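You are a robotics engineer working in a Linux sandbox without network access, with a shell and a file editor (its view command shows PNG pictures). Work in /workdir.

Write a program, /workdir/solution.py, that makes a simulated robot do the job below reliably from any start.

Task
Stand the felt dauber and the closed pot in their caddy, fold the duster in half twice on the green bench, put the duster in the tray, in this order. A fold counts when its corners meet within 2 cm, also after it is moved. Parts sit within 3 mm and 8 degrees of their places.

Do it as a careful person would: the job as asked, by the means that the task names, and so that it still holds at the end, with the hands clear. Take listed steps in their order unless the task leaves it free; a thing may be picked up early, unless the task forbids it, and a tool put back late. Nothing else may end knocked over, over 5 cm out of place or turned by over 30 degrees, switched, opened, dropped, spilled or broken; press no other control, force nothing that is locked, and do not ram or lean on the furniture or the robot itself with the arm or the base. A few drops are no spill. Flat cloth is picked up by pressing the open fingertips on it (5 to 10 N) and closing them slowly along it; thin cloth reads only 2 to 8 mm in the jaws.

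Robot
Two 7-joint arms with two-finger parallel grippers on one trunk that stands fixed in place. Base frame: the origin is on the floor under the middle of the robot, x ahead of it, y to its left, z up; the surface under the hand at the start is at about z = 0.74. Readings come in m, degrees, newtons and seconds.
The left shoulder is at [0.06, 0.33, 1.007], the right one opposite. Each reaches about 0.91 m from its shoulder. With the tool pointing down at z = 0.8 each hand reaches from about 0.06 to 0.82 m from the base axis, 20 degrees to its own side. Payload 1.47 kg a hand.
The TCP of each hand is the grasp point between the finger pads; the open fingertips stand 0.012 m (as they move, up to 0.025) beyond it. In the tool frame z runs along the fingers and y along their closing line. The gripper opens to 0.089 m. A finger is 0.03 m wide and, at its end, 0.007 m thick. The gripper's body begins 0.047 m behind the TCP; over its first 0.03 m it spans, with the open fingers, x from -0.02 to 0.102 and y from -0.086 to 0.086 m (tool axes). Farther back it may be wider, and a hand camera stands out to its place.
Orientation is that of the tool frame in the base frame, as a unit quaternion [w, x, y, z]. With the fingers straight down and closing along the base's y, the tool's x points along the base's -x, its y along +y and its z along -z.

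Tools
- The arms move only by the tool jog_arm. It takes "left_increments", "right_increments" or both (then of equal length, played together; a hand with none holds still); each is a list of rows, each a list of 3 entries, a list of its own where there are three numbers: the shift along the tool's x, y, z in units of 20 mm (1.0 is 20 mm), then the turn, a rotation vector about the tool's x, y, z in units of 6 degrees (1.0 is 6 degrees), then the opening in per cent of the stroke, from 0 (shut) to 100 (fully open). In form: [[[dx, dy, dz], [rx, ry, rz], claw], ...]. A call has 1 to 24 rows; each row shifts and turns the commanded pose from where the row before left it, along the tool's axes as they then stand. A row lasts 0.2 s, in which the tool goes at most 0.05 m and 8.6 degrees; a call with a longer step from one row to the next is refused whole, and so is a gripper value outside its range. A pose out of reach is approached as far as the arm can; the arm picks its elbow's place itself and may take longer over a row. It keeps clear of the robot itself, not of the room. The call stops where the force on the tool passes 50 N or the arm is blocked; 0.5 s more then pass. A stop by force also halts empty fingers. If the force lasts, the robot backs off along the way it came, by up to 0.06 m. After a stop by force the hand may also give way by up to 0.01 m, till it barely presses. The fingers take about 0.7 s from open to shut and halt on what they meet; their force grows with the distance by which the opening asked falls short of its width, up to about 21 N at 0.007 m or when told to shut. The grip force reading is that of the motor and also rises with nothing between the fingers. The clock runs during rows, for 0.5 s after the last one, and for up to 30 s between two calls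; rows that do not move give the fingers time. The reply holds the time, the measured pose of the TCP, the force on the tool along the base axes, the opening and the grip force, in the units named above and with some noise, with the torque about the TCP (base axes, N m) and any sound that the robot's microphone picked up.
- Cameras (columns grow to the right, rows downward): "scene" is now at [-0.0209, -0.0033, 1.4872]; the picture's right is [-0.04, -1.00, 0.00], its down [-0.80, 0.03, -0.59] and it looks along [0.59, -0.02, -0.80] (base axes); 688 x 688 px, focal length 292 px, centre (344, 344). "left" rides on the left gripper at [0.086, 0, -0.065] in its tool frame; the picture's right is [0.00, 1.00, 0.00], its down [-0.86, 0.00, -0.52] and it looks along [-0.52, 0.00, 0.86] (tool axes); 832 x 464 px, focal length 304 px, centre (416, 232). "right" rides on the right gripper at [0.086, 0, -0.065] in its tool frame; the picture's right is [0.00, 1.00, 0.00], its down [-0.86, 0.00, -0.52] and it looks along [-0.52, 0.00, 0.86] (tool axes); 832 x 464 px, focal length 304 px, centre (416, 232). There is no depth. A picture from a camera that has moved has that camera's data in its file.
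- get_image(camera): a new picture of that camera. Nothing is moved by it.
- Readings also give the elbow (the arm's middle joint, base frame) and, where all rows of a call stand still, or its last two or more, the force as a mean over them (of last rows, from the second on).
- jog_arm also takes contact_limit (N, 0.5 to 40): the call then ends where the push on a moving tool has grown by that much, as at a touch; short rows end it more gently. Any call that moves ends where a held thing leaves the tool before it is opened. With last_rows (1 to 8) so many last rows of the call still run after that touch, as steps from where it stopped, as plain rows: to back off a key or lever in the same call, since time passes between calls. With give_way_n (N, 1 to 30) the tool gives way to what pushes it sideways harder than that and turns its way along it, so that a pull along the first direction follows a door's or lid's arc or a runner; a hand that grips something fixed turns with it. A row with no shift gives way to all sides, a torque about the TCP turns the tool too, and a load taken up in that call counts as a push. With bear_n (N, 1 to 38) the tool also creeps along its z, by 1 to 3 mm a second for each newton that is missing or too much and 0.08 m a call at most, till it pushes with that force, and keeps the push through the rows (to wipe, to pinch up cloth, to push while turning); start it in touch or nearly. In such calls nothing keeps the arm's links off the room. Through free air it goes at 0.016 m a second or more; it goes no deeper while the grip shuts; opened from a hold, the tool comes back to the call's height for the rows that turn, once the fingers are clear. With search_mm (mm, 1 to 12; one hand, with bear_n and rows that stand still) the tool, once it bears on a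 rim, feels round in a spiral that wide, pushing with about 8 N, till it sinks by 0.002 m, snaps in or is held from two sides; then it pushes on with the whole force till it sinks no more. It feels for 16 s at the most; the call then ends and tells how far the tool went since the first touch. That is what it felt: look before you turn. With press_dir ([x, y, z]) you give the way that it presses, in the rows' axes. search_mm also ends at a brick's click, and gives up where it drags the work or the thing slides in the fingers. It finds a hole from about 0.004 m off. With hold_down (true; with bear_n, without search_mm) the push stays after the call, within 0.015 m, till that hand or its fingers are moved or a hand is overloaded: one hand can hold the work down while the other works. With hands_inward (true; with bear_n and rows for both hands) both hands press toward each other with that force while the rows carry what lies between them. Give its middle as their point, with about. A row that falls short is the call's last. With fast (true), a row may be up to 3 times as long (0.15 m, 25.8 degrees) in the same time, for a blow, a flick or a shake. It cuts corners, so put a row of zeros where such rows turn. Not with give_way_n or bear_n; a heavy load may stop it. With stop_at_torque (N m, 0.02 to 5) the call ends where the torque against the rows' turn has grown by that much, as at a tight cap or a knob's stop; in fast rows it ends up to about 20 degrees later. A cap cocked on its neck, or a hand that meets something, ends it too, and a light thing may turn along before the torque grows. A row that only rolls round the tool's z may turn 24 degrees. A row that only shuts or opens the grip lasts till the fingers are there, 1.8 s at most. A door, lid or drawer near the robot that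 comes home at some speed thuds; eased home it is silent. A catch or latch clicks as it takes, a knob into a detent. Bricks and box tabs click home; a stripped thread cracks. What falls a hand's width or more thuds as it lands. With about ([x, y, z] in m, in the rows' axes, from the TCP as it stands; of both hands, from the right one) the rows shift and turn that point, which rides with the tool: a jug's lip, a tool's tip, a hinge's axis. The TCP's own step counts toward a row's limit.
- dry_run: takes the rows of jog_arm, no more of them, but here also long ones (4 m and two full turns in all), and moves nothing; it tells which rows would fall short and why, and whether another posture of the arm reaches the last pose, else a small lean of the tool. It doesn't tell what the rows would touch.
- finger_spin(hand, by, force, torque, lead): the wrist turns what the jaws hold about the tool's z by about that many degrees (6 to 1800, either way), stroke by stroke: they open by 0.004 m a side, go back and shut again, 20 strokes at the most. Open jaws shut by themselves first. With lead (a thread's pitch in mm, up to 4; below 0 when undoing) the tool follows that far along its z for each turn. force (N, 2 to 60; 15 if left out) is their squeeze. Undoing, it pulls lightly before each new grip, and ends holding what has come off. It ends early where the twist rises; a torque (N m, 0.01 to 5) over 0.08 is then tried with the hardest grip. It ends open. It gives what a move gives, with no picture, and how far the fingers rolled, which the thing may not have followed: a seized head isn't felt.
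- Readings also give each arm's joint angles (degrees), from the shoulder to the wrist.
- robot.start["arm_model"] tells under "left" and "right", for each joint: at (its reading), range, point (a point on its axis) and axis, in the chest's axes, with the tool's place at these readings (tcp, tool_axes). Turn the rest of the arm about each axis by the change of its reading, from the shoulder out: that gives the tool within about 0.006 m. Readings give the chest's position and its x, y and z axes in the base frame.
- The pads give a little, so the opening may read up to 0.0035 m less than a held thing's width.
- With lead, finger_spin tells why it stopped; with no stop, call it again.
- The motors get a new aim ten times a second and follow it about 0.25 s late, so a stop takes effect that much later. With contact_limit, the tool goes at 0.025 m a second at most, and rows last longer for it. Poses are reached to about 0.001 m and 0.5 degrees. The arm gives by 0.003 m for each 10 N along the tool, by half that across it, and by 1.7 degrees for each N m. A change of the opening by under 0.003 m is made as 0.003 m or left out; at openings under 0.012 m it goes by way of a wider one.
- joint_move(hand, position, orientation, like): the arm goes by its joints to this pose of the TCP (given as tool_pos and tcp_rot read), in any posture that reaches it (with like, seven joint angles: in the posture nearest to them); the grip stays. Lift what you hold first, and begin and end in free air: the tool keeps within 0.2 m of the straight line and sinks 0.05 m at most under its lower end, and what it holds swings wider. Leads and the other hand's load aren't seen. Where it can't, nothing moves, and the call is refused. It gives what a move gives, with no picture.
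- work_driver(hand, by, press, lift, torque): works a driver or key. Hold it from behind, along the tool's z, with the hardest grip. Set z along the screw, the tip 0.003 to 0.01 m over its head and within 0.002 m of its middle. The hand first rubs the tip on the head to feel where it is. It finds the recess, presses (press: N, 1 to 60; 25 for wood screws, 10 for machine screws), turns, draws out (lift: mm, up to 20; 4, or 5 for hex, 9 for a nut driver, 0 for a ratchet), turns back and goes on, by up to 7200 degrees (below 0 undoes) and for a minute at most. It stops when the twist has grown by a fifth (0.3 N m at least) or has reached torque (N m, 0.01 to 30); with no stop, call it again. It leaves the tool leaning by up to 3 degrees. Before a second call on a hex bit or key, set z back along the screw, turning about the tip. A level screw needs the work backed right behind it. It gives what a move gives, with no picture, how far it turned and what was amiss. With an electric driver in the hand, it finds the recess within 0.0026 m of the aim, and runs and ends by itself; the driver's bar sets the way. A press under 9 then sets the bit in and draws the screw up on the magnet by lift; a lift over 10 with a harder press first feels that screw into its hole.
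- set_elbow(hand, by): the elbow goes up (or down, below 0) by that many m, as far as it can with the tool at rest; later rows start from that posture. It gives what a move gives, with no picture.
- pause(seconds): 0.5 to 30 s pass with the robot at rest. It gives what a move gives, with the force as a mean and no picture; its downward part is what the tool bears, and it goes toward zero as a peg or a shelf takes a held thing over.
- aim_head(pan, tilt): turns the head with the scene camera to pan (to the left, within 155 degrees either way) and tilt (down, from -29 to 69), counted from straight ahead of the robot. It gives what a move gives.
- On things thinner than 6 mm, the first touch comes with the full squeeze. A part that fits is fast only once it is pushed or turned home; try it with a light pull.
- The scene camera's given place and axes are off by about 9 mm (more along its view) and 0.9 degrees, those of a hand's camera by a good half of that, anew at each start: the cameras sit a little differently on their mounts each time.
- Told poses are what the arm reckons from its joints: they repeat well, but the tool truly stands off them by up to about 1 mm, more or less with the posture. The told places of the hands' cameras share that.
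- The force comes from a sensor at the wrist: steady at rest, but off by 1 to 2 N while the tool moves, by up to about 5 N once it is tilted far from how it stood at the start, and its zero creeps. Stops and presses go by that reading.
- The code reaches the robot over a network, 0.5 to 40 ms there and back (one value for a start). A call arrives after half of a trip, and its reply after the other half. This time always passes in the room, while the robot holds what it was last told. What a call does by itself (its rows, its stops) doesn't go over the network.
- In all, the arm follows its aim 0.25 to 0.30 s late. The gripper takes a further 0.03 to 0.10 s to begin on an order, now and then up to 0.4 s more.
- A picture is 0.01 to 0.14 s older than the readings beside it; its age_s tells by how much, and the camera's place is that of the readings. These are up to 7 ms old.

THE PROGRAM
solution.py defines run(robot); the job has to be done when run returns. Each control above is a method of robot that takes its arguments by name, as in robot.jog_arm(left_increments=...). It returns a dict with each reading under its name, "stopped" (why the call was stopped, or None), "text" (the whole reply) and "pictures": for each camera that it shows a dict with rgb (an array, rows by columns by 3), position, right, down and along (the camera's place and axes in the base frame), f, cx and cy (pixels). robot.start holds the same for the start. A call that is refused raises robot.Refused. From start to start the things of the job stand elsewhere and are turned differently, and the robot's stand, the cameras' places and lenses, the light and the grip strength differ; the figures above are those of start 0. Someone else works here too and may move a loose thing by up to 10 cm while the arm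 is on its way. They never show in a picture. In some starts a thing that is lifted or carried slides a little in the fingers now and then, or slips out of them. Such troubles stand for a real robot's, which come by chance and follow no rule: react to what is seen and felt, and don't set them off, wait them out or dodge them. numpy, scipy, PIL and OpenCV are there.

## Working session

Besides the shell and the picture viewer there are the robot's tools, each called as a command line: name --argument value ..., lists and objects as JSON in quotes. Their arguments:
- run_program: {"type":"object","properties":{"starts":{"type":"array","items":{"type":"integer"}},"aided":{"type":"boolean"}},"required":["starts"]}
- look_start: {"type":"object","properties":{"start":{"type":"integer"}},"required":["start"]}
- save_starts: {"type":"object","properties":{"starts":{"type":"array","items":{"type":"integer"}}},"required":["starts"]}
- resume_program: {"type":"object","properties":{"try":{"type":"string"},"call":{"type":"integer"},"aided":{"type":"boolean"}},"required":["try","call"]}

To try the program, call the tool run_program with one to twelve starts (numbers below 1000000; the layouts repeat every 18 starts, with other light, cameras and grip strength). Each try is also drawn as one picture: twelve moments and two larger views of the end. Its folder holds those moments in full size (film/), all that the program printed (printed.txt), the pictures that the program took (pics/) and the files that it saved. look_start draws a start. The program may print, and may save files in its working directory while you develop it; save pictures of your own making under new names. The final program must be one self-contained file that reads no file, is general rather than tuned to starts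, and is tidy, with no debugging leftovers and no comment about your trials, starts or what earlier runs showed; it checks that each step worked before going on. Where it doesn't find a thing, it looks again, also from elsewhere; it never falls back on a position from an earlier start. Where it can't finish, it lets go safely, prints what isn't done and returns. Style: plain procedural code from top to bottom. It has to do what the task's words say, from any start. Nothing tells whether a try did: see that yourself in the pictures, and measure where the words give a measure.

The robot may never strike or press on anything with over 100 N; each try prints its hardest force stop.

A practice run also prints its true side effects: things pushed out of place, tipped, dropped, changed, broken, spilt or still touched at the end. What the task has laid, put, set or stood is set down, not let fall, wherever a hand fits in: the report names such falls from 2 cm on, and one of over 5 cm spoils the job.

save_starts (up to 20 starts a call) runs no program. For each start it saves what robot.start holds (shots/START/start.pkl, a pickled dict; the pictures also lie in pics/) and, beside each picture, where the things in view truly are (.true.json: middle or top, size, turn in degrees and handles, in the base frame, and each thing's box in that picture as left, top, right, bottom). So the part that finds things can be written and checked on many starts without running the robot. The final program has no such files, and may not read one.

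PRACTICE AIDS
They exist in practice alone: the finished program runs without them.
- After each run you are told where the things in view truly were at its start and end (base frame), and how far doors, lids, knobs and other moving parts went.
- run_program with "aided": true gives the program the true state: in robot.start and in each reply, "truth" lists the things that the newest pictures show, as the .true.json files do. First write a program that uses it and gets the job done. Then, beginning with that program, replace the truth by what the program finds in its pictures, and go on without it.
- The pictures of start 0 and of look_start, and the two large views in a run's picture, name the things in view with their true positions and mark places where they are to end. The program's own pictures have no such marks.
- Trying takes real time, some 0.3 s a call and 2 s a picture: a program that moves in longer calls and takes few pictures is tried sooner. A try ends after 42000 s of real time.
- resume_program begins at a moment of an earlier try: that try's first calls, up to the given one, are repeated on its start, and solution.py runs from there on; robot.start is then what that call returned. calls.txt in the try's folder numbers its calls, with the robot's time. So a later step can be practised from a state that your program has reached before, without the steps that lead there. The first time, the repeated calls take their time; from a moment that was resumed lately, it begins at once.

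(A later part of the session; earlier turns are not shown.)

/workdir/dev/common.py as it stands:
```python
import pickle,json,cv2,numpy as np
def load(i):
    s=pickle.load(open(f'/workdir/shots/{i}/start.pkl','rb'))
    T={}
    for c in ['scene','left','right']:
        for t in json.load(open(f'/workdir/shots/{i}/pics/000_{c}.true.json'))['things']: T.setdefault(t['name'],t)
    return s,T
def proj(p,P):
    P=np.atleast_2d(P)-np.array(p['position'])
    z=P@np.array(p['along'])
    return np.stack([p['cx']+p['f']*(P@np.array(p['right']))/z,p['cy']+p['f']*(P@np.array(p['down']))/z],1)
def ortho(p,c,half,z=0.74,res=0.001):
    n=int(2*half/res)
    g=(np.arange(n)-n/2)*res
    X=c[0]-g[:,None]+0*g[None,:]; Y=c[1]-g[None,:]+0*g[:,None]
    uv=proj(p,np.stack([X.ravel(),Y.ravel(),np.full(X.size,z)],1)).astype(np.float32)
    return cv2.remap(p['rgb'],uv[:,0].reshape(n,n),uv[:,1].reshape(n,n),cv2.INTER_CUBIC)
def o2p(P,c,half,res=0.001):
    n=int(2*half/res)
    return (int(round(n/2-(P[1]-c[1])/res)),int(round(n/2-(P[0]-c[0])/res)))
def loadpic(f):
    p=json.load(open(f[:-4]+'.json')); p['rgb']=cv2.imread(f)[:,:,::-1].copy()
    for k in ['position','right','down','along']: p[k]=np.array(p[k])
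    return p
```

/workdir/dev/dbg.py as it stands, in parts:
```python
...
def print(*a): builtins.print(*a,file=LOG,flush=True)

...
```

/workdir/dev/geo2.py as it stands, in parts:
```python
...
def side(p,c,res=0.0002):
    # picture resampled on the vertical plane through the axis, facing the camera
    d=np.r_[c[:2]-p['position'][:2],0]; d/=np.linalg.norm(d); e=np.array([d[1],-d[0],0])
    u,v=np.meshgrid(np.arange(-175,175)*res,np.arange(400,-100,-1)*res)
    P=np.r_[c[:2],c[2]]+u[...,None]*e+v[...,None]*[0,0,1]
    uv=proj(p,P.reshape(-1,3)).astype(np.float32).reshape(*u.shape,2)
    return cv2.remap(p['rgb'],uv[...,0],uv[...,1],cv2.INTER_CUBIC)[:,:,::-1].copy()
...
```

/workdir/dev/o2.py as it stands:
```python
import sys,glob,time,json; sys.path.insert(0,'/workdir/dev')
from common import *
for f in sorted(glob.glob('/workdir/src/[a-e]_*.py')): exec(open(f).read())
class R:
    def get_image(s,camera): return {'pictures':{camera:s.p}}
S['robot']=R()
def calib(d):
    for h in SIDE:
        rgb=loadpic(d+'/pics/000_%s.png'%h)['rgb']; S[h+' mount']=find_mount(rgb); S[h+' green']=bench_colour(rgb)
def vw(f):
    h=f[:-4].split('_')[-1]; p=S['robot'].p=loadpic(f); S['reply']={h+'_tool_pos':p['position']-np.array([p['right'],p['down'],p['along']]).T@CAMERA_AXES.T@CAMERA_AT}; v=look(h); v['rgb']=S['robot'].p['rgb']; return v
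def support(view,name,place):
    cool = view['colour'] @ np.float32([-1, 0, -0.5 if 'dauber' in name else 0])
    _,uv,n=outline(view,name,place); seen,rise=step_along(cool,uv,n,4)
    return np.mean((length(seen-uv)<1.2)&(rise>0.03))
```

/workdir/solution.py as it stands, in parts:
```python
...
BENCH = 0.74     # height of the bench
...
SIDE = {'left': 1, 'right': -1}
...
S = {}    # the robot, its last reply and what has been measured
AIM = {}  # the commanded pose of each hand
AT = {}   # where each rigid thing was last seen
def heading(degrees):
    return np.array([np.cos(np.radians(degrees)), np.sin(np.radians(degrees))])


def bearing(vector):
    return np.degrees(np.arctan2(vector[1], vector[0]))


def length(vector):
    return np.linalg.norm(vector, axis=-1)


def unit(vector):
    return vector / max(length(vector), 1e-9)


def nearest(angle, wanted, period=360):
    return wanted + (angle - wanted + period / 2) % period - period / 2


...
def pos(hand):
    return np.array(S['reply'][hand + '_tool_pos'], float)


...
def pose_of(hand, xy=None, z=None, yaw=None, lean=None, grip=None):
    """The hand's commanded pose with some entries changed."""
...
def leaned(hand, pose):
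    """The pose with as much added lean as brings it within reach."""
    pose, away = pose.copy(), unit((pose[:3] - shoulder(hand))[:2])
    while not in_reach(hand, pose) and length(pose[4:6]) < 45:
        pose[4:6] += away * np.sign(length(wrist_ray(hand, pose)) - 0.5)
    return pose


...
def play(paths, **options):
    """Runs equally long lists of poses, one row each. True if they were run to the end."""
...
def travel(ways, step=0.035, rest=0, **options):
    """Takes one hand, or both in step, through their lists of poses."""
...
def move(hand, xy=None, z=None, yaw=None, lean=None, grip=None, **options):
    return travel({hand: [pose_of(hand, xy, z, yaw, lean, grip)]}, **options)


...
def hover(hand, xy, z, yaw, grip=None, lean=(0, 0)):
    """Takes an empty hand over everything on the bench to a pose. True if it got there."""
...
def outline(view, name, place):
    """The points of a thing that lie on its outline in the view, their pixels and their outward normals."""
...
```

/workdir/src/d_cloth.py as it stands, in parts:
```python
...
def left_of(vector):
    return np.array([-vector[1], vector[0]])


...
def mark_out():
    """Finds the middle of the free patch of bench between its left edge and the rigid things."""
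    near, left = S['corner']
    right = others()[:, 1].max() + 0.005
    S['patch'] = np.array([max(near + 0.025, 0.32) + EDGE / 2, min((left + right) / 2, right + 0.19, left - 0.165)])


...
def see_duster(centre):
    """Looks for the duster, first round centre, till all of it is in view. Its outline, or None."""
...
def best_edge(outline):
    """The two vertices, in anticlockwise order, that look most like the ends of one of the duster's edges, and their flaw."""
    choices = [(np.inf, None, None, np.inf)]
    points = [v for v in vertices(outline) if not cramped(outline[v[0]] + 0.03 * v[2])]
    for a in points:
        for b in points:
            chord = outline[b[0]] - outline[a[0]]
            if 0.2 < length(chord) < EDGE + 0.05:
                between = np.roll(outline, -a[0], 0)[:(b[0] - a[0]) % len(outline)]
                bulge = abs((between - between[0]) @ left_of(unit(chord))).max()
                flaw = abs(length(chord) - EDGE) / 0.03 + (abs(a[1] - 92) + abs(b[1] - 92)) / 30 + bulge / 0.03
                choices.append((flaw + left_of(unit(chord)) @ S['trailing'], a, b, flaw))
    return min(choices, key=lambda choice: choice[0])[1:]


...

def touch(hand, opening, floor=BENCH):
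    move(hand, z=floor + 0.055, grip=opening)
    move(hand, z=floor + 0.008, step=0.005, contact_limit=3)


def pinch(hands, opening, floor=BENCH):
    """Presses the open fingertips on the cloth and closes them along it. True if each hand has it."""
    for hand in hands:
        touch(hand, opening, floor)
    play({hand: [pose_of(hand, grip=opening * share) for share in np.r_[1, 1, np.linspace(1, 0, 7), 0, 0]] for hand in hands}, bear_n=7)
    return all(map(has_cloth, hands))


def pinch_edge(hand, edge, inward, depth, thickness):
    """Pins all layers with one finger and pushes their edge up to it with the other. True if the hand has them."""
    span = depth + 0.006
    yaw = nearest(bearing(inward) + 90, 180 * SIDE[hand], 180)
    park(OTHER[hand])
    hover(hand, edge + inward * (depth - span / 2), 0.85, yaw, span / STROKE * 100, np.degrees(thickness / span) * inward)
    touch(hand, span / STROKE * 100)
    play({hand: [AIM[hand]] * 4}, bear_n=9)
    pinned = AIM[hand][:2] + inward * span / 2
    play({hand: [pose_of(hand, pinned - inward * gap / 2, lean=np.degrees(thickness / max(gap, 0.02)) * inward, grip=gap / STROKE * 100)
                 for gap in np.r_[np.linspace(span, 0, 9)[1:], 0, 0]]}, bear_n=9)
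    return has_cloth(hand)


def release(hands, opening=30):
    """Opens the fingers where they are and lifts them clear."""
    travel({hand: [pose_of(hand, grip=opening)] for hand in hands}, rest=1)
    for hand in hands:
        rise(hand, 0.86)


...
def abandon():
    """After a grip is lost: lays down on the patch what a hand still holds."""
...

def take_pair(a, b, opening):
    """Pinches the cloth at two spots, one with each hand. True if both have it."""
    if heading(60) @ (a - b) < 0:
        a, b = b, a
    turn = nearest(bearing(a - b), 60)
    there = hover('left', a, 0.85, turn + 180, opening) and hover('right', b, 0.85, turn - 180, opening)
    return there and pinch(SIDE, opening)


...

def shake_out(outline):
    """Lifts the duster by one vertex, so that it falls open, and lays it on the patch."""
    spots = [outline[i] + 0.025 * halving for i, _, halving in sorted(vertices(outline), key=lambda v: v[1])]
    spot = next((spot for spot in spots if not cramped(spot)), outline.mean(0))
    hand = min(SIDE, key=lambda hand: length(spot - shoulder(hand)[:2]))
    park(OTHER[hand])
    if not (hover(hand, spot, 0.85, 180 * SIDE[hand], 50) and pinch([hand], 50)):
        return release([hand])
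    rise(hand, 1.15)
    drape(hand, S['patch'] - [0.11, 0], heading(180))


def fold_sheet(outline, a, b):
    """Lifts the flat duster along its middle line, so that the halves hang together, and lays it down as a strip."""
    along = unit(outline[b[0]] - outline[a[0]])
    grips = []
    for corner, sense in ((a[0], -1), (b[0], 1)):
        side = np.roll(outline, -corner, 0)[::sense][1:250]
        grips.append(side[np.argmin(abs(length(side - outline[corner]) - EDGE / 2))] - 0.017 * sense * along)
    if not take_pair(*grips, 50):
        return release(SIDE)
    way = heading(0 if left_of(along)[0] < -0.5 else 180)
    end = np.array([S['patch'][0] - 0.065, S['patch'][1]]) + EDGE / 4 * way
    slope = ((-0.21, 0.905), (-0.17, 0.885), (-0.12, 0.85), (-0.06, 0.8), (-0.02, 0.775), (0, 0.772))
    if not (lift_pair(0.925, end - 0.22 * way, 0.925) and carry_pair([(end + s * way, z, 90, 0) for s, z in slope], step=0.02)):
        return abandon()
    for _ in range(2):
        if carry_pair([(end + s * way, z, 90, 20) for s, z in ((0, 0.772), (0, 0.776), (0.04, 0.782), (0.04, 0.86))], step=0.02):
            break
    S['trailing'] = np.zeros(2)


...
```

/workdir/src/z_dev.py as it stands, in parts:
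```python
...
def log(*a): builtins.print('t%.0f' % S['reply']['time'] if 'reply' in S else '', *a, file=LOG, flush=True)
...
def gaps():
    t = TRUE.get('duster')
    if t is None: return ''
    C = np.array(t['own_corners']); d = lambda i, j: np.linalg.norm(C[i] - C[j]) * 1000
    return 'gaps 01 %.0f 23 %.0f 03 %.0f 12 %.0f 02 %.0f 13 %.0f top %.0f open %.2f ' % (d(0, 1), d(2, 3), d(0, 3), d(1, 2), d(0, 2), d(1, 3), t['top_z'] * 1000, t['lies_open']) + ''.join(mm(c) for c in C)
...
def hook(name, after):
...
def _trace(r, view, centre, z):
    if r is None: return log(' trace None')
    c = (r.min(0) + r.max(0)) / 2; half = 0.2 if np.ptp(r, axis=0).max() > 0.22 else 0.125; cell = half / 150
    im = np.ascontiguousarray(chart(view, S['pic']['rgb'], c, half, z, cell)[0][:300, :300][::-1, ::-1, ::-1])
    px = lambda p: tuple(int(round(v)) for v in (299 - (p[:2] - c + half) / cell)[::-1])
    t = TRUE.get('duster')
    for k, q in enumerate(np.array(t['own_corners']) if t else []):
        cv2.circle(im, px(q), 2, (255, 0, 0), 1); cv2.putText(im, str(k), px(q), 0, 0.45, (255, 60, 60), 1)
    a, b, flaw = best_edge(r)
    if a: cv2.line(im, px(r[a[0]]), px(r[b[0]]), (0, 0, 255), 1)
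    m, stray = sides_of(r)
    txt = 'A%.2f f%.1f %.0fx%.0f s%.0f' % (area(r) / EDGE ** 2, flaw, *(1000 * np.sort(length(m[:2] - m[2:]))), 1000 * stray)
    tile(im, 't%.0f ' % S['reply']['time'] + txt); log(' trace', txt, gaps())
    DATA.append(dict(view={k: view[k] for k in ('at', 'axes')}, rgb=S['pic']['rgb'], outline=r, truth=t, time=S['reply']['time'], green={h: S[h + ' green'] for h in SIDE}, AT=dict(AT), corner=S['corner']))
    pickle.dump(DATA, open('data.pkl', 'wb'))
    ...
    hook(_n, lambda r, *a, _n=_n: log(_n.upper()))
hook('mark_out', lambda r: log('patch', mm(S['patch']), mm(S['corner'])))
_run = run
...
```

View /workdir/dev/v.jpg

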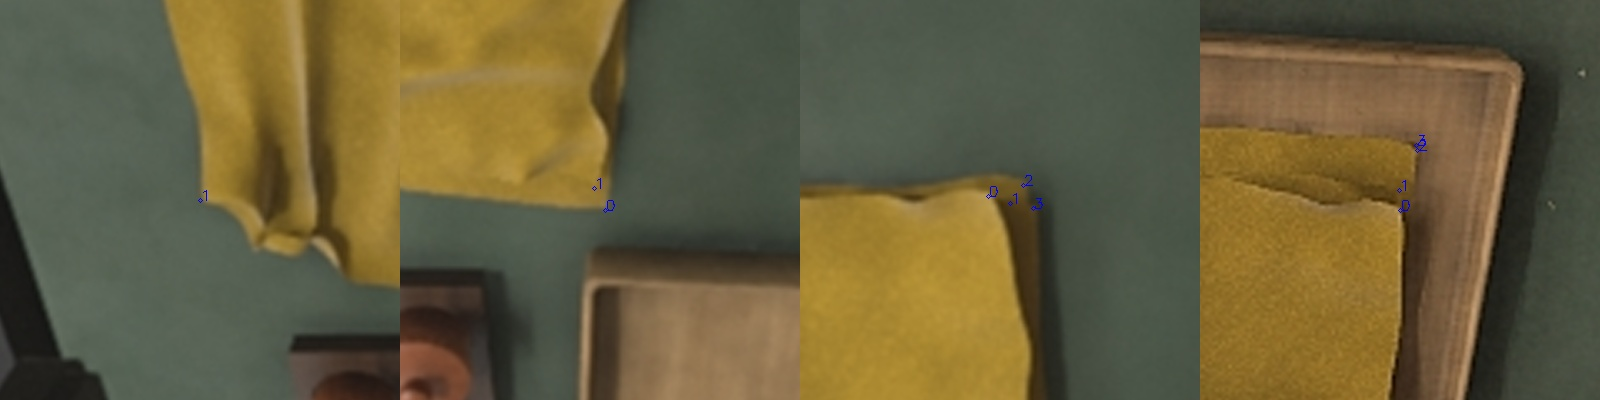

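```bash
cd /workdir/src; python3 - <<'E'
s=open('d_cloth.py').read()
a=s.index("def take_pair"); b=s.index("def shake_out")
s=s[:a]+'''def pair_turn():
    return nearest(bearing(AIM['left'] - AIM['right']), 60)


def take_pair(a, b, opening, twist=0):
    """Pinches the cloth at two spots, one with each hand. True if both have it."""
    if heading(60) @ (a - b) < 0:
        a, b = b, a
    turn = nearest(bearing(a - b), 60)
    twist = np.broadcast_to(twist, 2)
    there = (hover('left', a, 0.85, turn + 180 + twist[0], opening) and hover('right', b - [0, 0.15], 0.85, turn - 180 + twist[1], opening)
             and hover('right', b, 0.85, AIM['right'][3]))
    return there and pinch(SIDE, opening)


def carry_pair(steps, span=None, step=0.025):
    """Moves both hands as one through steps of (middle, z, turn, opening). True if they got through."""
    span, now = span or length((AIM['left'] - AIM['right'])[:2]), pair_turn()
    return travel({hand: [leaned(hand, pose_of(hand, middle + side * span / 2 * heading(turn), z, AIM[hand][3] + turn - now, (0, 0), grip))
                          for middle, z, turn, grip in steps] for hand, side in SIDE.items()}, step)


def lift_pair(first, spot, z):
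    """Lifts the cloth to the first height, then on to z over a spot, with the hands side by side."""
    middle, turn = (AIM['left'] + AIM['right'])[:2] / 2, pair_turn()
    steps = [(middle + t * (spot - middle), first + (z - first) * min(1.5 * t, 1), turn + t * (90 - turn), 0) for t in np.linspace(0, 1, 7)]
    return carry_pair(steps + steps[-1:] * 3) and all(map(has_cloth, SIDE))


def spread(outline, a, b, twist=(-90, -90), deep=0.029, back=-0.004, bear=4, way=None, pull=2.5):
    """Takes the duster by two vertices, stretches it in the air and draws it down flat on the patch."""
    inward = left_of(unit(outline[b[0]] - outline[a[0]]))
    spots = [outline[i] + deep * halving + back * inward - 1.5 * back * unit(outline[j] - outline[i]) for (i, _, halving), j in ((a, b[0]), (b, a[0]))]
    if not take_pair(*spots, 55, twist):
        return release(SIDE)
    way = heading(0 if inward[0] < -0.5 else 180) if way is None else way
    end = S['patch'] + 0.135 * way
    if not lift_pair(0.82, end - 0.3 * way, 1.07):
        return abandon()
    travel({hand: [pose_of(hand, (AIM[hand][0], S['patch'][1] + side * 0.19))] for hand, side in SIDE.items()}, 0.005, contact_limit=pull)
    span = length((pos('left') - pos('right'))[:2]) - 0.008
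    slope = ((-0.31, 1.05), (-0.28, 1.0), (-0.03, 0.785), (0, 0.769))
    if not (all(map(has_cloth, SIDE)) and carry_pair([(end + s * way, z, 90, 0) for s, z in slope], span)):
        return abandon()
    shares = np.r_[0, 0, np.linspace(0, 1, 6), 1]
    out = {hand: heading(nearest(AIM[hand][3] + 90, bearing(way + [0, side]), 180)) for hand, side in SIDE.items()}
    play({hand: [pose_of(hand, AIM[hand][:2] + 0.024 * share * out[hand], grip=55 * share) for share in shares] for hand in SIDE}, **({'bear_n': bear} if bear else {}))
    release(SIDE, 55)
    S['trailing'] = -way


'''+s[b:]
s=s.replace('''def touch(hand, opening, floor=BENCH):
    move(hand, z=floor + 0.055, grip=opening)
    move(hand, z=floor + 0.008, step=0.005, contact_limit=3)
''','''def touch(hands, opening):
    travel({hand: [pose_of(hand, z=BENCH + 0.055, grip=opening)] for hand in hands})
    for hand in hands:
        move(hand, z=BENCH + 0.008, step=0.005, contact_limit=3)
''').replace('''def pinch(hands, opening, floor=BENCH):''','def pinch(hands, opening):').replace('''    for hand in hands:
        touch(hand, opening, floor)
''','''    touch(hands, opening)
''').replace("touch(hand, span /","touch([hand], span /")
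s=s.replace("way = heading(0 if left_of(along)[0] < -0.5 else 180)","way = heading(0 if left_of(along)[0] > 0.5 else 180)")
s=s.replace("bulge / 0.03","bulge / 0.02").replace("flaw + left_of(unit(chord)) @ S['trailing']","flaw + 0.7 * left_of(unit(chord)) @ S['trailing']")
open('d_cloth.py','w').write(s)
s=open('z_dev.py').read()
s=s.replace("corner=S['corner']))","corner=S['corner'], AIM=dict(AIM), S={k: v for k, v in S.items() if k not in ('robot', 'reply', 'pic')}))")
s=s.replace("hook('mark_out'","hook('lift_pair', lambda r, *a: log('   hang', gaps().split('open')[-1]))\nhook('mark_out'")
open('z_dev.py','w').write(s)
E
cat > ../dev/resume.py <<'E'
# resume.py RUN K EXPERIMENT : builds a solution.py that goes on from the K-th look at the duster
from o2 import *
import pickle,re,os,base64
run_,k,exp=sys.argv[1],int(sys.argv[2]),sys.argv[3]
d='/workdir/runs/'+run_; D=pickle.load(open(d+'/data.pkl','rb'))[k]
if 'S' in D: st=D['S']; aim=D['AIM']
else:
    calib(d); s0,_=load(int(run_.split('start')[1])%18); AT.update(D['AT']); S['corner']=D['corner']; mark_out()
    st={k:v for k,v in S.items() if k!='robot'}; st.update(model=s0['arm_model'],chest=np.array(s0['chest position']),trailing=np.zeros(2))
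    aim={'left':np.r_[S['patch']+[0,0.09],1.12,270,0,0,100],'right':np.array([0.42,-0.56,1.06,-150,0,0,100])}
def plain(v): return {k:plain(x) for k,x in v.items()} if isinstance(v,dict) else ('np',v.tolist()) if isinstance(v,np.ndarray) else v
code='''
def _un(v): return {k:_un(x) for k,x in v.items()} if isinstance(v,dict) else np.array(v[1]) if isinstance(v,tuple) and v[0]=='np' else v
def _run(robot):
    S.update(_un(%r)); AT.update(_un(%r)); AIM.update(_un(%r)); S['robot']=robot; S['reply']=robot.pause(seconds=0.5)
    experiment()
'''%(plain(st),plain(D['AT']),plain(aim))
open('/workdir/solution.py','w').write(''.join(open(f).read() for f in sorted(glob.glob('/workdir/src/[a-ez]_*.py')))+code+open('/workdir/dev/'+exp).read())
compile(open('/workdir/solution.py').read(),'s','exec')
print([l[:60] for l in open(d+'/calls.txt') if 'get_image' in l and abs(float(re.findall(r'[\d.]+',l)[1])-D['time'])<1.5])
E
cat > ../dev/x1.py <<'E'
def experiment():
    S['trailing']=heading(0)
    for name,kw in [('V2',dict())]*3+[('V2air',dict(bear=0))]*2+[('V3',dict(twist=(-45,45),deep=0.033,back=0))]*3:
        o=see_duster(S['patch']); a,b,f=best_edge(o); log('==',name)
        if name=='V3':
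            far=left_of(unit(o[b[0]]-o[a[0]]))[0]<0; kw=dict(kw,twist=(45,-45) if far else (-45,45))
        spread(o,a,b,**kw)
    see_duster(S['patch'])
E
cd ../dev; head -3 ../runs/033_start20/calls.txt | cut -c1-100; python3 resume.py 033_start20 2 x1.py
```

```text
1 1.5 s jog_arm
2 7.0 s joint_move
3 8.0 s jog_arm
['115 196.0 s get_image\n']
```

```bash
cd /workdir; ls; ls runs | tail -5; wc -l src/*; cat src/a_motion.py
```

```text
__pycache__
dev
pics
runs
shots
solution.py
src
start0
032_start29
033_start20
033_start21
033_start27
033_start30
  200 src/a_motion.py
  226 src/b_sight.py
  136 src/c_parts.py
  306 src/d_cloth.py
   30 src/e_main.py
    4 src/mk.sh
   91 src/z_dev.py
  993 total
"""Stands the dauber and the closed pot in their caddy, folds the duster twice and lays it in the tray.

A pose is [x, y, z, yaw, lean x, lean y, opening]: the TCP in metres, the turn of the hand about the upright
and the lean of its fingertips in degrees, and the opening in per cent.
"""
import cv2
import numpy as np
from scipy.ndimage import gaussian_filter1d, minimum_filter1d
from scipy.optimize import least_squares
from scipy.spatial.transform import Rotation as Rot

BENCH = 0.74     # height of the bench
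TIP = 0.025      # from the TCP to the tips of the shut fingers
STROKE = 0.0888  # full opening of the fingers
SIDE = {'left': 1, 'right': -1}
OTHER = {'left': 'right', 'right': 'left'}
S = {}    # the robot, its last reply and what has been measured
AIM = {}  # the commanded pose of each hand
AT = {}   # where each rigid thing was last seen


def heading(degrees):
    return np.array([np.cos(np.radians(degrees)), np.sin(np.radians(degrees))])


def bearing(vector):
    return np.degrees(np.arctan2(vector[1], vector[0]))


def length(vector):
    return np.linalg.norm(vector, axis=-1)


def unit(vector):
    return vector / max(length(vector), 1e-9)


def nearest(angle, wanted, period=360):
    return wanted + (angle - wanted + period / 2) % period - period / 2


# ---------------------------------------------------------------- moving

def pos(hand):
    return np.array(S['reply'][hand + '_tool_pos'], float)


def width(hand):
    return S['reply'][hand + '_grip_width']


def frame(pose):
    """The tool's axes in a pose."""
    lean = Rot.from_rotvec(np.radians([pose[5], -pose[4], 0]))
    return (lean * Rot.from_euler('z', pose[3], degrees=True)).as_matrix() @ np.diag([-1., 1, -1])


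def measured(hand):
    """The pose that the readings tell."""
    w, x, y, z = S['reply'][hand + '_tcp_rot']
    axes = Rot.from_quat([x, y, z, w]).as_matrix()
    lean = np.degrees(np.arccos(np.clip(-axes[2, 2], -1, 1))) * unit(axes[:2, 2])
    upright = Rot.from_rotvec(np.radians([-lean[1], lean[0], 0])).as_matrix() @ axes
    return np.r_[pos(hand), nearest(bearing(-upright[:, 0]), AIM[hand][3]), lean, AIM[hand][6]]


def pose_of(hand, xy=None, z=None, yaw=None, lean=None, grip=None):
    """The hand's commanded pose with some entries changed."""
    pose = AIM[hand].copy()
    for value, entry in ((xy, slice(0, 2)), (z, 2), (yaw, 3), (lean, slice(4, 6)), (grip, 6)):
        if value is not None:
            pose[entry] = value
    return pose


def shoulder(hand):
    return S['chest'] + S['model'][hand]['point'][0]


def wrist_ray(hand, pose):
    return pose[:3] - 0.247 * frame(pose)[:, 2] - shoulder(hand)


def in_reach(hand, pose):
    return 0.235 < length(wrist_ray(hand, pose)) < 0.705


def leaned(hand, pose):
    """The pose with as much added lean as brings it within reach."""
    pose, away = pose.copy(), unit((pose[:3] - shoulder(hand))[:2])
    while not in_reach(hand, pose) and length(pose[4:6]) < 45:
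        pose[4:6] += away * np.sign(length(wrist_ray(hand, pose)) - 0.5)
    return pose


def forward(hand, joints):
    """Elbow, TCP and tool axes at these joint angles."""
    model = S['model'][hand]
    turns = Rot.from_rotvec(np.array(model['axis']) * np.radians(joints - model['at'])[:, None]).as_matrix()
    axes, shift, points = np.eye(3), S['chest'], []
    for turn, point in zip(turns, np.array(model['point'])):
        points.append(axes @ point + shift)
        shift = shift + axes @ (point - turn @ point)
        axes = axes @ turn
    return points[3], axes @ model['tcp'] + shift, axes @ np.array(model['tool_axes']).T


def posture(hand, pose):
    """Joint angles that reach the pose with the elbow swung outward, or None."""
    side, wanted, ray = SIDE[hand], frame(pose), unit(wrist_ray(hand, pose))
    outward = unit(side * np.cross([0, 0, 1], ray))
    normal = heading(-30) @ [outward, side * np.cross(ray, outward)]

    def miss(joints):
        elbow, tcp, axes = forward(hand, joints)
        return np.r_[tcp - pose[:3], 0.3 * Rot.from_matrix(wanted.T @ axes).as_rotvec(), 0.05 * (elbow - shoulder(hand)) @ normal]

    limits = np.array(S['model'][hand]['range']) + [6, -6]
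    limits[1, 0] = 0
    guess = [-side * bearing(ray) - 60, 40, 70, 120, -35, 55, side * (pose[3] - bearing(ray)) - 155]
    solved = least_squares(miss, np.clip(guess, limits[:, 0] + 1, limits[:, 1] - 1), bounds=limits.T, x_scale=50, max_nfev=60)
    return solved.x if length(solved.fun[:6]) < 0.001 else None


def swing(hand, pose):
    """Moves by the joints into a roomy posture. True if that was possible."""
    joints = posture(hand, pose)
    if joints is None:
        return False
    x, y, z, w = Rot.from_matrix(frame(pose)).as_quat()
    try:
        S['reply'] = S['robot'].joint_move(hand=hand, position=pose[:3].tolist(), orientation=[w, x, y, z], like=joints.tolist())
    except S['robot'].Refused:
        return False
    AIM[hand] = np.r_[pose[:6], AIM[hand][6]]
    if S['reply']['stopped']:
        AIM[hand] = measured(hand)
    return not S['reply']['stopped']


def play(paths, **options):
    """Runs equally long lists of poses, one row each. True if they were run to the end."""
    for first in range(0, len(next(iter(paths.values()))), 24):
        rows = {hand + '_increments': [] for hand in paths}
        for hand, poses in paths.items():
            for pose in poses[first:first + 24]:
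                back = frame(AIM[hand]).T
                shift = back @ (pose[:3] - AIM[hand][:3]) / 0.02
                turn = np.degrees(Rot.from_matrix(back @ frame(pose)).as_rotvec()) / 6
                rows[hand + '_increments'].append([shift.tolist(), turn.tolist(), float(np.clip(pose[6], 0, 100))])
                AIM[hand] = pose
        S['reply'] = S['robot'].jog_arm(**rows, **options)
        cut = S['reply']['stopped'] or 'out of reach' in S['reply']['text']
        for hand in paths:
            if cut or 'bear_n' in options or length(pos(hand) - AIM[hand][:3]) > 0.015:
                AIM[hand] = measured(hand)
        if cut:
            return False
    return True


def travel(ways, step=0.035, rest=0, **options):
    """Takes one hand, or both in step, through their lists of poses."""
    paths = {hand: [AIM[hand]] for hand in ways}
    for goals in zip(*ways.values()):
        changes = [goal - paths[hand][-1] for hand, goal in zip(ways, goals)]
        count = max(max(length(d[:3]) / step, (abs(d[3]) + length(d[4:6])) / 8, 1) for d in changes)
        for hand, goal in zip(ways, goals):
            paths[hand] += list(np.linspace(paths[hand][-1], goal, int(np.ceil(count - 1e-6)) + 1)[1:])
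    return play({hand: path[1:] + [path[-1]] * rest for hand, path in paths.items()}, **options)


def move(hand, xy=None, z=None, yaw=None, lean=None, grip=None, **options):
    return travel({hand: [pose_of(hand, xy, z, yaw, lean, grip)]}, **options)


def rise(hand, z):
    """Lifts a hand that is lower than z. A stop that letting go has caused is passed over."""
    for _ in range(2):
        if AIM[hand][2] < z - 0.005:
            travel({hand: [leaned(hand, pose_of(hand, z=z))]})


def hover(hand, xy, z, yaw, grip=None, lean=(0, 0)):
    """Takes an empty hand over everything on the bench to a pose. True if it got there."""
    goal = leaned(hand, pose_of(hand, xy, z, yaw, lean, grip))
    far = length(goal[:2] - AIM[hand][:2]) > 0.2 or abs(yaw - AIM[hand][3]) > 40
    level = max(z, 0.98 if far else 0.85)
    rise(hand, level)
    above = leaned(hand, pose_of(hand, xy, level, yaw, lean, grip))
    if far:
        swing(hand, above)
    return travel({hand: [above, goal]}) or travel({hand: [above, goal]})


def park(hand):
    """Takes a hand out of the other one's way."""
    spot = np.array([0.42, SIDE[hand] * 0.56])
    if length(AIM[hand][:2] - spot) > 0.02:
        hover(hand, spot, 1.06, 270 if hand == 'left' else -150, 100)
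```

```bash
cd /workdir; cat src/d_cloth.py; cat dev/x1.py
```

```text
# ---------------------------------------------------------------- seeing the duster

EDGE = 0.31  # the duster's side


def left_of(vector):
    return np.array([-vector[1], vector[0]])


def area(outline):
    return np.sum(outline[:, 0] * np.roll(outline[:, 1], -1) - outline[:, 1] * np.roll(outline[:, 0], -1)) / 2


def mark_out():
    """Finds the middle of the free patch of bench between its left edge and the rigid things."""
    near, left = S['corner']
    right = others()[:, 1].max() + 0.005
    S['patch'] = np.array([max(near + 0.025, 0.32) + EDGE / 2, min((left + right) / 2, right + 0.19, left - 0.165)])


def trace_duster(view, centre, z):
    """The duster's outline at height z, as points 1 mm apart that run anticlockwise, or None."""
    colour, grid = chart(view, view['colour'], centre, 0.35, z, 0.001)
    (near, left), x, y = S['corner'], grid[..., 0], grid[..., 1]
    green = (x > near + 0.01) & (y < left - 0.01) & (y > others()[:, 1].max() + 0.01)
    yellow = np.where(green, colour[..., 0] - colour[..., 1] > 0.42, colour[..., 1] < -0.33) & (y < left + 0.06)
    yellow = cv2.morphologyEx(yellow.astype(np.uint8), cv2.MORPH_OPEN, np.ones((3, 3), np.uint8))
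    contours = [c for c in cv2.findContours(yellow, cv2.RETR_EXTERNAL, cv2.CHAIN_APPROX_NONE)[0] if cv2.contourArea(c) > 5000]
    if not contours:
        return None
    columns, rows = max(contours, key=cv2.contourArea)[:, 0].T
    points = gaussian_filter1d(grid[rows, columns, :2], 1.5, axis=0, mode='wrap')
    run = np.r_[0, np.cumsum(length(np.diff(points, axis=0)))]
    points = np.stack([np.interp(np.arange(0, run[-1], 0.001), run, axis) for axis in points.T], 1)
    return points if area(points) > 0 else points[::-1]


def see_duster(centre):
    """Looks for the duster, first round centre, till all of it is in view. Its outline, or None."""
    spots = [S['patch'], AT['tray'][:2], AT['caddy'][:2]]
    for _ in range(5):
        hand = 'left' if centre[1] > S['patch'][1] - 0.15 else 'right'
        park(OTHER[hand])
        hover(hand, centre + [0, 0.09], 1.12, 180 * SIDE[hand] + 90, 100)
        view = look(hand)
        outline = trace_duster(view, centre, BENCH + 0.002)
        if outline is None:
            centre, spots = spots[0], spots[1:] + spots[:1]
            continue
        rows = project(view, np.c_[outline, np.full(len(outline), BENCH)])[:, 1]
        if 3 < rows.min() and rows.max() < 320:
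            break
        centre = (outline.min(0) + outline.max(0)) / 2 + [0, 0.03 if rows.min() <= 3 else -0.03]
    return outline


def vertices(outline):
    """The outline's sharp points: their numbers, the angles there and the directions that halve them."""
    ahead, behind = (bearing((np.roll(outline, k, 0) - outline).T) for k in (-25, 25))
    angle = (behind - ahead) % 360
    sharp = np.flatnonzero((angle == minimum_filter1d(angle, 41, mode='wrap')) & (angle < 150))
    return [(i, angle[i], heading(ahead[i] + angle[i] / 2)) for i in sharp]


def cramped(spot):
    return length(others()[:, :2] - spot).min() < 0.035


def best_edge(outline):
    """The two vertices, in anticlockwise order, that look most like the ends of one of the duster's edges, and their flaw."""
    choices = [(np.inf, None, None, np.inf)]
    points = [v for v in vertices(outline) if not cramped(outline[v[0]] + 0.03 * v[2])]
    for a in points:
        for b in points:
            chord = outline[b[0]] - outline[a[0]]
            if 0.2 < length(chord) < EDGE + 0.05:
                between = np.roll(outline, -a[0], 0)[:(b[0] - a[0]) % len(outline)]
                bulge = abs((between - between[0]) @ left_of(unit(chord))).max()
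                flaw = abs(length(chord) - EDGE) / 0.03 + (abs(a[1] - 92) + abs(b[1] - 92)) / 30 + bulge / 0.02
                choices.append((flaw + 0.7 * left_of(unit(chord)) @ S['trailing'], a, b, flaw))
    return min(choices, key=lambda choice: choice[0])[1:]


def sides_of(outline):
    """The middles of the four sides of a duster that lies as a rectangle, anticlockwise, and how far its outline strays from them."""
    box = cv2.boxPoints(cv2.minAreaRect((outline * 1000).astype(np.float32))).astype(float) / 1000
    box = box if area(box) > 0 else box[::-1]
    middles, stray = [], 0
    for a, b in zip(box, np.roll(box, -1, 0)):
        along, inward = (outline - (a + b) / 2) @ unit(b - a), (outline - a) @ left_of(unit(b - a))
        side = (abs(along) < length(b - a) / 2 - 0.02) & (inward < np.ptp(inward) / 2)
        middles.append((a + b) / 2 + np.median(inward[side]) * left_of(unit(b - a)))
        stray = max(stray, np.ptp(inward[side]))
    return np.array(middles), stray


def lies_as(outline, long, short):
    """True if the outline is a rectangle of about these measures."""
    middles, stray = sides_of(outline)
    measures = np.sort(length(middles[:2] - middles[2:]))
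    return stray < 0.022 and (abs(measures - [short, long]) < 0.016).all()


# ---------------------------------------------------------------- handling the duster

def has_cloth(hand):
    return 0.0008 <= width(hand) < 0.03


def touch(hands, opening):
    travel({hand: [pose_of(hand, z=BENCH + 0.055, grip=opening)] for hand in hands})
    for hand in hands:
        move(hand, z=BENCH + 0.008, step=0.005, contact_limit=3)


def pinch(hands, opening):
    """Presses the open fingertips on the cloth and closes them along it. True if each hand has it."""
    touch(hands, opening)
    play({hand: [pose_of(hand, grip=opening * share) for share in np.r_[1, 1, np.linspace(1, 0, 7), 0, 0]] for hand in hands}, bear_n=7)
    return all(map(has_cloth, hands))


def pinch_edge(hand, edge, inward, depth, thickness):
    """Pins all layers with one finger and pushes their edge up to it with the other. True if the hand has them."""
    span = depth + 0.006
    yaw = nearest(bearing(inward) + 90, 180 * SIDE[hand], 180)
    park(OTHER[hand])
    hover(hand, edge + inward * (depth - span / 2), 0.85, yaw, span / STROKE * 100, np.degrees(thickness / span) * inward)
    touch([hand], span / STROKE * 100)
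    play({hand: [AIM[hand]] * 4}, bear_n=9)
    pinned = AIM[hand][:2] + inward * span / 2
    play({hand: [pose_of(hand, pinned - inward * gap / 2, lean=np.degrees(thickness / max(gap, 0.02)) * inward, grip=gap / STROKE * 100)
                 for gap in np.r_[np.linspace(span, 0, 9)[1:], 0, 0]]}, bear_n=9)
    return has_cloth(hand)


def release(hands, opening=30):
    """Opens the fingers where they are and lifts them clear."""
    travel({hand: [pose_of(hand, grip=opening)] for hand in hands}, rest=1)
    for hand in hands:
        rise(hand, 0.86)


def drape(hand, end, way):
    """Lowers cloth that hangs from one hand along a slope, so that it trails behind the hand, and lets go."""
    steps = ((-0.2, AIM[hand][2]), (-0.12, min(AIM[hand][2], 0.92)), (0, BENCH + 0.035))
    for _ in range(2):
        if travel({hand: [leaned(hand, pose_of(hand, end + s * way, z, lean=(0, 0))) for s, z in steps]}, 0.025) or not has_cloth(hand):
            break
    release([hand])
    S['trailing'] = np.zeros(2)


def abandon():
    """After a grip is lost: lays down on the patch what a hand still holds."""
    keeper = next((hand for hand in SIDE if has_cloth(hand) and AIM[hand][2] > 0.8), None)
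    release([hand for hand in SIDE if hand != keeper])
    if keeper:
        park(OTHER[keeper])
        drape(keeper, S['patch'] - [0.11, 0], heading(180))


def pair_turn():
    return nearest(bearing(AIM['left'] - AIM['right']), 60)


def take_pair(a, b, opening, twist=0):
    """Pinches the cloth at two spots, one with each hand. True if both have it."""
    if heading(60) @ (a - b) < 0:
        a, b = b, a
    turn = nearest(bearing(a - b), 60)
    twist = np.broadcast_to(twist, 2)
    there = (hover('left', a, 0.85, turn + 180 + twist[0], opening) and hover('right', b - [0, 0.15], 0.85, turn - 180 + twist[1], opening)
             and hover('right', b, 0.85, AIM['right'][3]))
    return there and pinch(SIDE, opening)


def carry_pair(steps, span=None, step=0.025):
    """Moves both hands as one through steps of (middle, z, turn, opening). True if they got through."""
    span, now = span or length((AIM['left'] - AIM['right'])[:2]), pair_turn()
    return travel({hand: [leaned(hand, pose_of(hand, middle + side * span / 2 * heading(turn), z, AIM[hand][3] + turn - now, (0, 0), grip))
                          for middle, z, turn, grip in steps] for hand, side in SIDE.items()}, step)


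def lift_pair(first, spot, z):
    """Lifts the cloth to the first height, then on to z over a spot, with the hands side by side."""
    middle, turn = (AIM['left'] + AIM['right'])[:2] / 2, pair_turn()
    steps = [(middle + t * (spot - middle), first + (z - first) * min(1.5 * t, 1), turn + t * (90 - turn), 0) for t in np.linspace(0, 1, 7)]
    return carry_pair(steps + steps[-1:] * 3) and all(map(has_cloth, SIDE))


def spread(outline, a, b, twist=(-90, -90), deep=0.029, back=-0.004, bear=4, way=None, pull=2.5):
    """Takes the duster by two vertices, stretches it in the air and draws it down flat on the patch."""
    inward = left_of(unit(outline[b[0]] - outline[a[0]]))
    spots = [outline[i] + deep * halving + back * inward - 1.5 * back * unit(outline[j] - outline[i]) for (i, _, halving), j in ((a, b[0]), (b, a[0]))]
    if not take_pair(*spots, 55, twist):
        return release(SIDE)
    way = heading(0 if inward[0] < -0.5 else 180) if way is None else way
    end = S['patch'] + 0.135 * way
    if not lift_pair(0.82, end - 0.3 * way, 1.07):
        return abandon()
    travel({hand: [pose_of(hand, (AIM[hand][0], S['patch'][1] + side * 0.19))] for hand, side in SIDE.items()}, 0.005, contact_limit=pull)
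    span = length((pos('left') - pos('right'))[:2]) - 0.008
    slope = ((-0.31, 1.05), (-0.28, 1.0), (-0.03, 0.785), (0, 0.769))
    if not (all(map(has_cloth, SIDE)) and carry_pair([(end + s * way, z, 90, 0) for s, z in slope], span)):
        return abandon()
    shares = np.r_[0, 0, np.linspace(0, 1, 6), 1]
    out = {hand: heading(nearest(AIM[hand][3] + 90, bearing(way + [0, side]), 180)) for hand, side in SIDE.items()}
    play({hand: [pose_of(hand, AIM[hand][:2] + 0.024 * share * out[hand], grip=55 * share) for share in shares] for hand in SIDE}, **({'bear_n': bear} if bear else {}))
    release(SIDE, 55)
    S['trailing'] = -way


def shake_out(outline):
    """Lifts the duster by one vertex, so that it falls open, and lays it on the patch."""
    spots = [outline[i] + 0.025 * halving for i, _, halving in sorted(vertices(outline), key=lambda v: v[1])]
    spot = next((spot for spot in spots if not cramped(spot)), outline.mean(0))
    hand = min(SIDE, key=lambda hand: length(spot - shoulder(hand)[:2]))
    park(OTHER[hand])
    if not (hover(hand, spot, 0.85, 180 * SIDE[hand], 50) and pinch([hand], 50)):
        return release([hand])
    rise(hand, 1.15)
    drape(hand, S['patch'] - [0.11, 0], heading(180))


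def fold_sheet(outline, a, b):
    """Lifts the flat duster along its middle line, so that the halves hang together, and lays it down as a strip."""
    along = unit(outline[b[0]] - outline[a[0]])
    grips = []
    for corner, sense in ((a[0], -1), (b[0], 1)):
        side = np.roll(outline, -corner, 0)[::sense][1:250]
        grips.append(side[np.argmin(abs(length(side - outline[corner]) - EDGE / 2))] - 0.017 * sense * along)
    if not take_pair(*grips, 50):
        return release(SIDE)
    way = heading(0 if left_of(along)[0] > 0.5 else 180)
    end = np.array([S['patch'][0] - 0.065, S['patch'][1]]) + EDGE / 4 * way
    slope = ((-0.21, 0.905), (-0.17, 0.885), (-0.12, 0.85), (-0.06, 0.8), (-0.02, 0.775), (0, 0.772))
    if not (lift_pair(0.925, end - 0.22 * way, 0.925) and carry_pair([(end + s * way, z, 90, 0) for s, z in slope], step=0.02)):
        return abandon()
    for _ in range(2):
        if carry_pair([(end + s * way, z, 90, 20) for s, z in ((0, 0.772), (0, 0.776), (0.04, 0.782), (0.04, 0.86))], step=0.02):
            break
    S['trailing'] = np.zeros(2)


def fold_strip(outline):
    """Takes both layers at the strip's right end and carries them over in an arc to its left end."""
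    middles = sides_of(outline)[0]
    first = np.argmax(length(middles[:2] - middles[2:]))
    start, goal = sorted(middles[first::2], key=lambda middle: middle[1])
    way, depth = unit(goal - start), 0.042
    if not pinch_edge('left', start, way, depth, 0.0015):
        return release(['left'])
    radius = length(goal - start) / 2 - depth

    def tips_at(s, height, lean, grip=0):
        tcp = TIP * heading(90 - lean) + [s, height]
        return pose_of('left', start + tcp[0] * way, BENCH + 0.002 + tcp[1], lean=-lean * way, grip=grip)

    arc = [tips_at(*radius * heading(180 - a) + [depth + radius, 0], np.interp(a, [60, 150], [0, 30])) for a in np.r_[15:151:15, 162, 172]]
    if travel({'left': arc}, 0.02):
        s = depth + 2 * radius
        travel({'left': [tips_at(s, 0.016, 30, 25)] * 3}, 0.02)
        travel({'left': [tips_at(s + 0.025, 0.055, 30, 25), tips_at(s + 0.025, 0.08, 0, 25)]}, 0.02)
    release(['left'])
    S['open side'] = way


def fold_duster():
    """Spreads the duster and folds it twice, starting over where a step has gone wrong. Its outline when folded, or None."""
    folds, S['trailing'] = 0, np.zeros(2)
    for _ in range(8):
        outline = see_duster(S['patch'])
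        if outline is None:
            return None
        a, b, flaw = best_edge(outline)
        if folds == 2 and lies_as(outline, EDGE / 2, EDGE / 2):
            return outline
        if folds and lies_as(outline, EDGE, EDGE / 2):
            fold_strip(outline)
            folds = 2
        elif flaw < 1.2 and area(outline) > 0.87 * EDGE ** 2:
            fold_sheet(outline, a, b)
            folds = 1
        else:
            spread(outline, a, b) if a else shake_out(outline)
            folds = 0
    return None


def lay_in_tray(outline):
    """Takes the folded duster by its last crease and draws it over the rim into the tray."""
    middles = sides_of(outline)[0]
    crease = np.argmin(middles @ S['open side'])
    inward = unit(middles[crease - 2] - middles[crease])
    if not pinch_edge('right', middles[crease], inward, 0.05, 0.003):
        return release(['right'])
    way = heading(nearest(AT['tray'][3], -90, 90))
    yaw = AIM['right'][3] + nearest(bearing(way) - bearing(-inward), 0)
    steps = [pose_of('right', AIM['right'][:2] + s * inward, z, lean=(0, 0)) for s, z in ((0.01, 0.8), (0.04, 0.95))]
    slope = ((-0.13, 0.95), (-0.13, 0.95), (-0.1, 0.92), (-0.04, 0.86), (0.02, 0.81), (0.05, 0.79), (0.06, 0.778))
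    steps += [pose_of('right', AT['tray'][:2] + s * way, z, yaw, (0, 0)) for s, z in slope]
    travel({'right': [leaned('right', pose) for pose in steps]}, 0.018)
    release(['right'], 25)
def experiment():
    S['trailing']=heading(0)
    for name,kw in [('V2',dict())]*3+[('V2air',dict(bear=0))]*2+[('V3',dict(twist=(-45,45),deep=0.033,back=0))]*3:
        o=see_duster(S['patch']); a,b,f=best_edge(o); log('==',name)
        if name=='V3':
            far=left_of(unit(o[b[0]]-o[a[0]]))[0]<0; kw=dict(kw,twist=(45,-45) if far else (-45,45))
        spread(o,a,b,**kw)
    see_duster(S['patch'])
```

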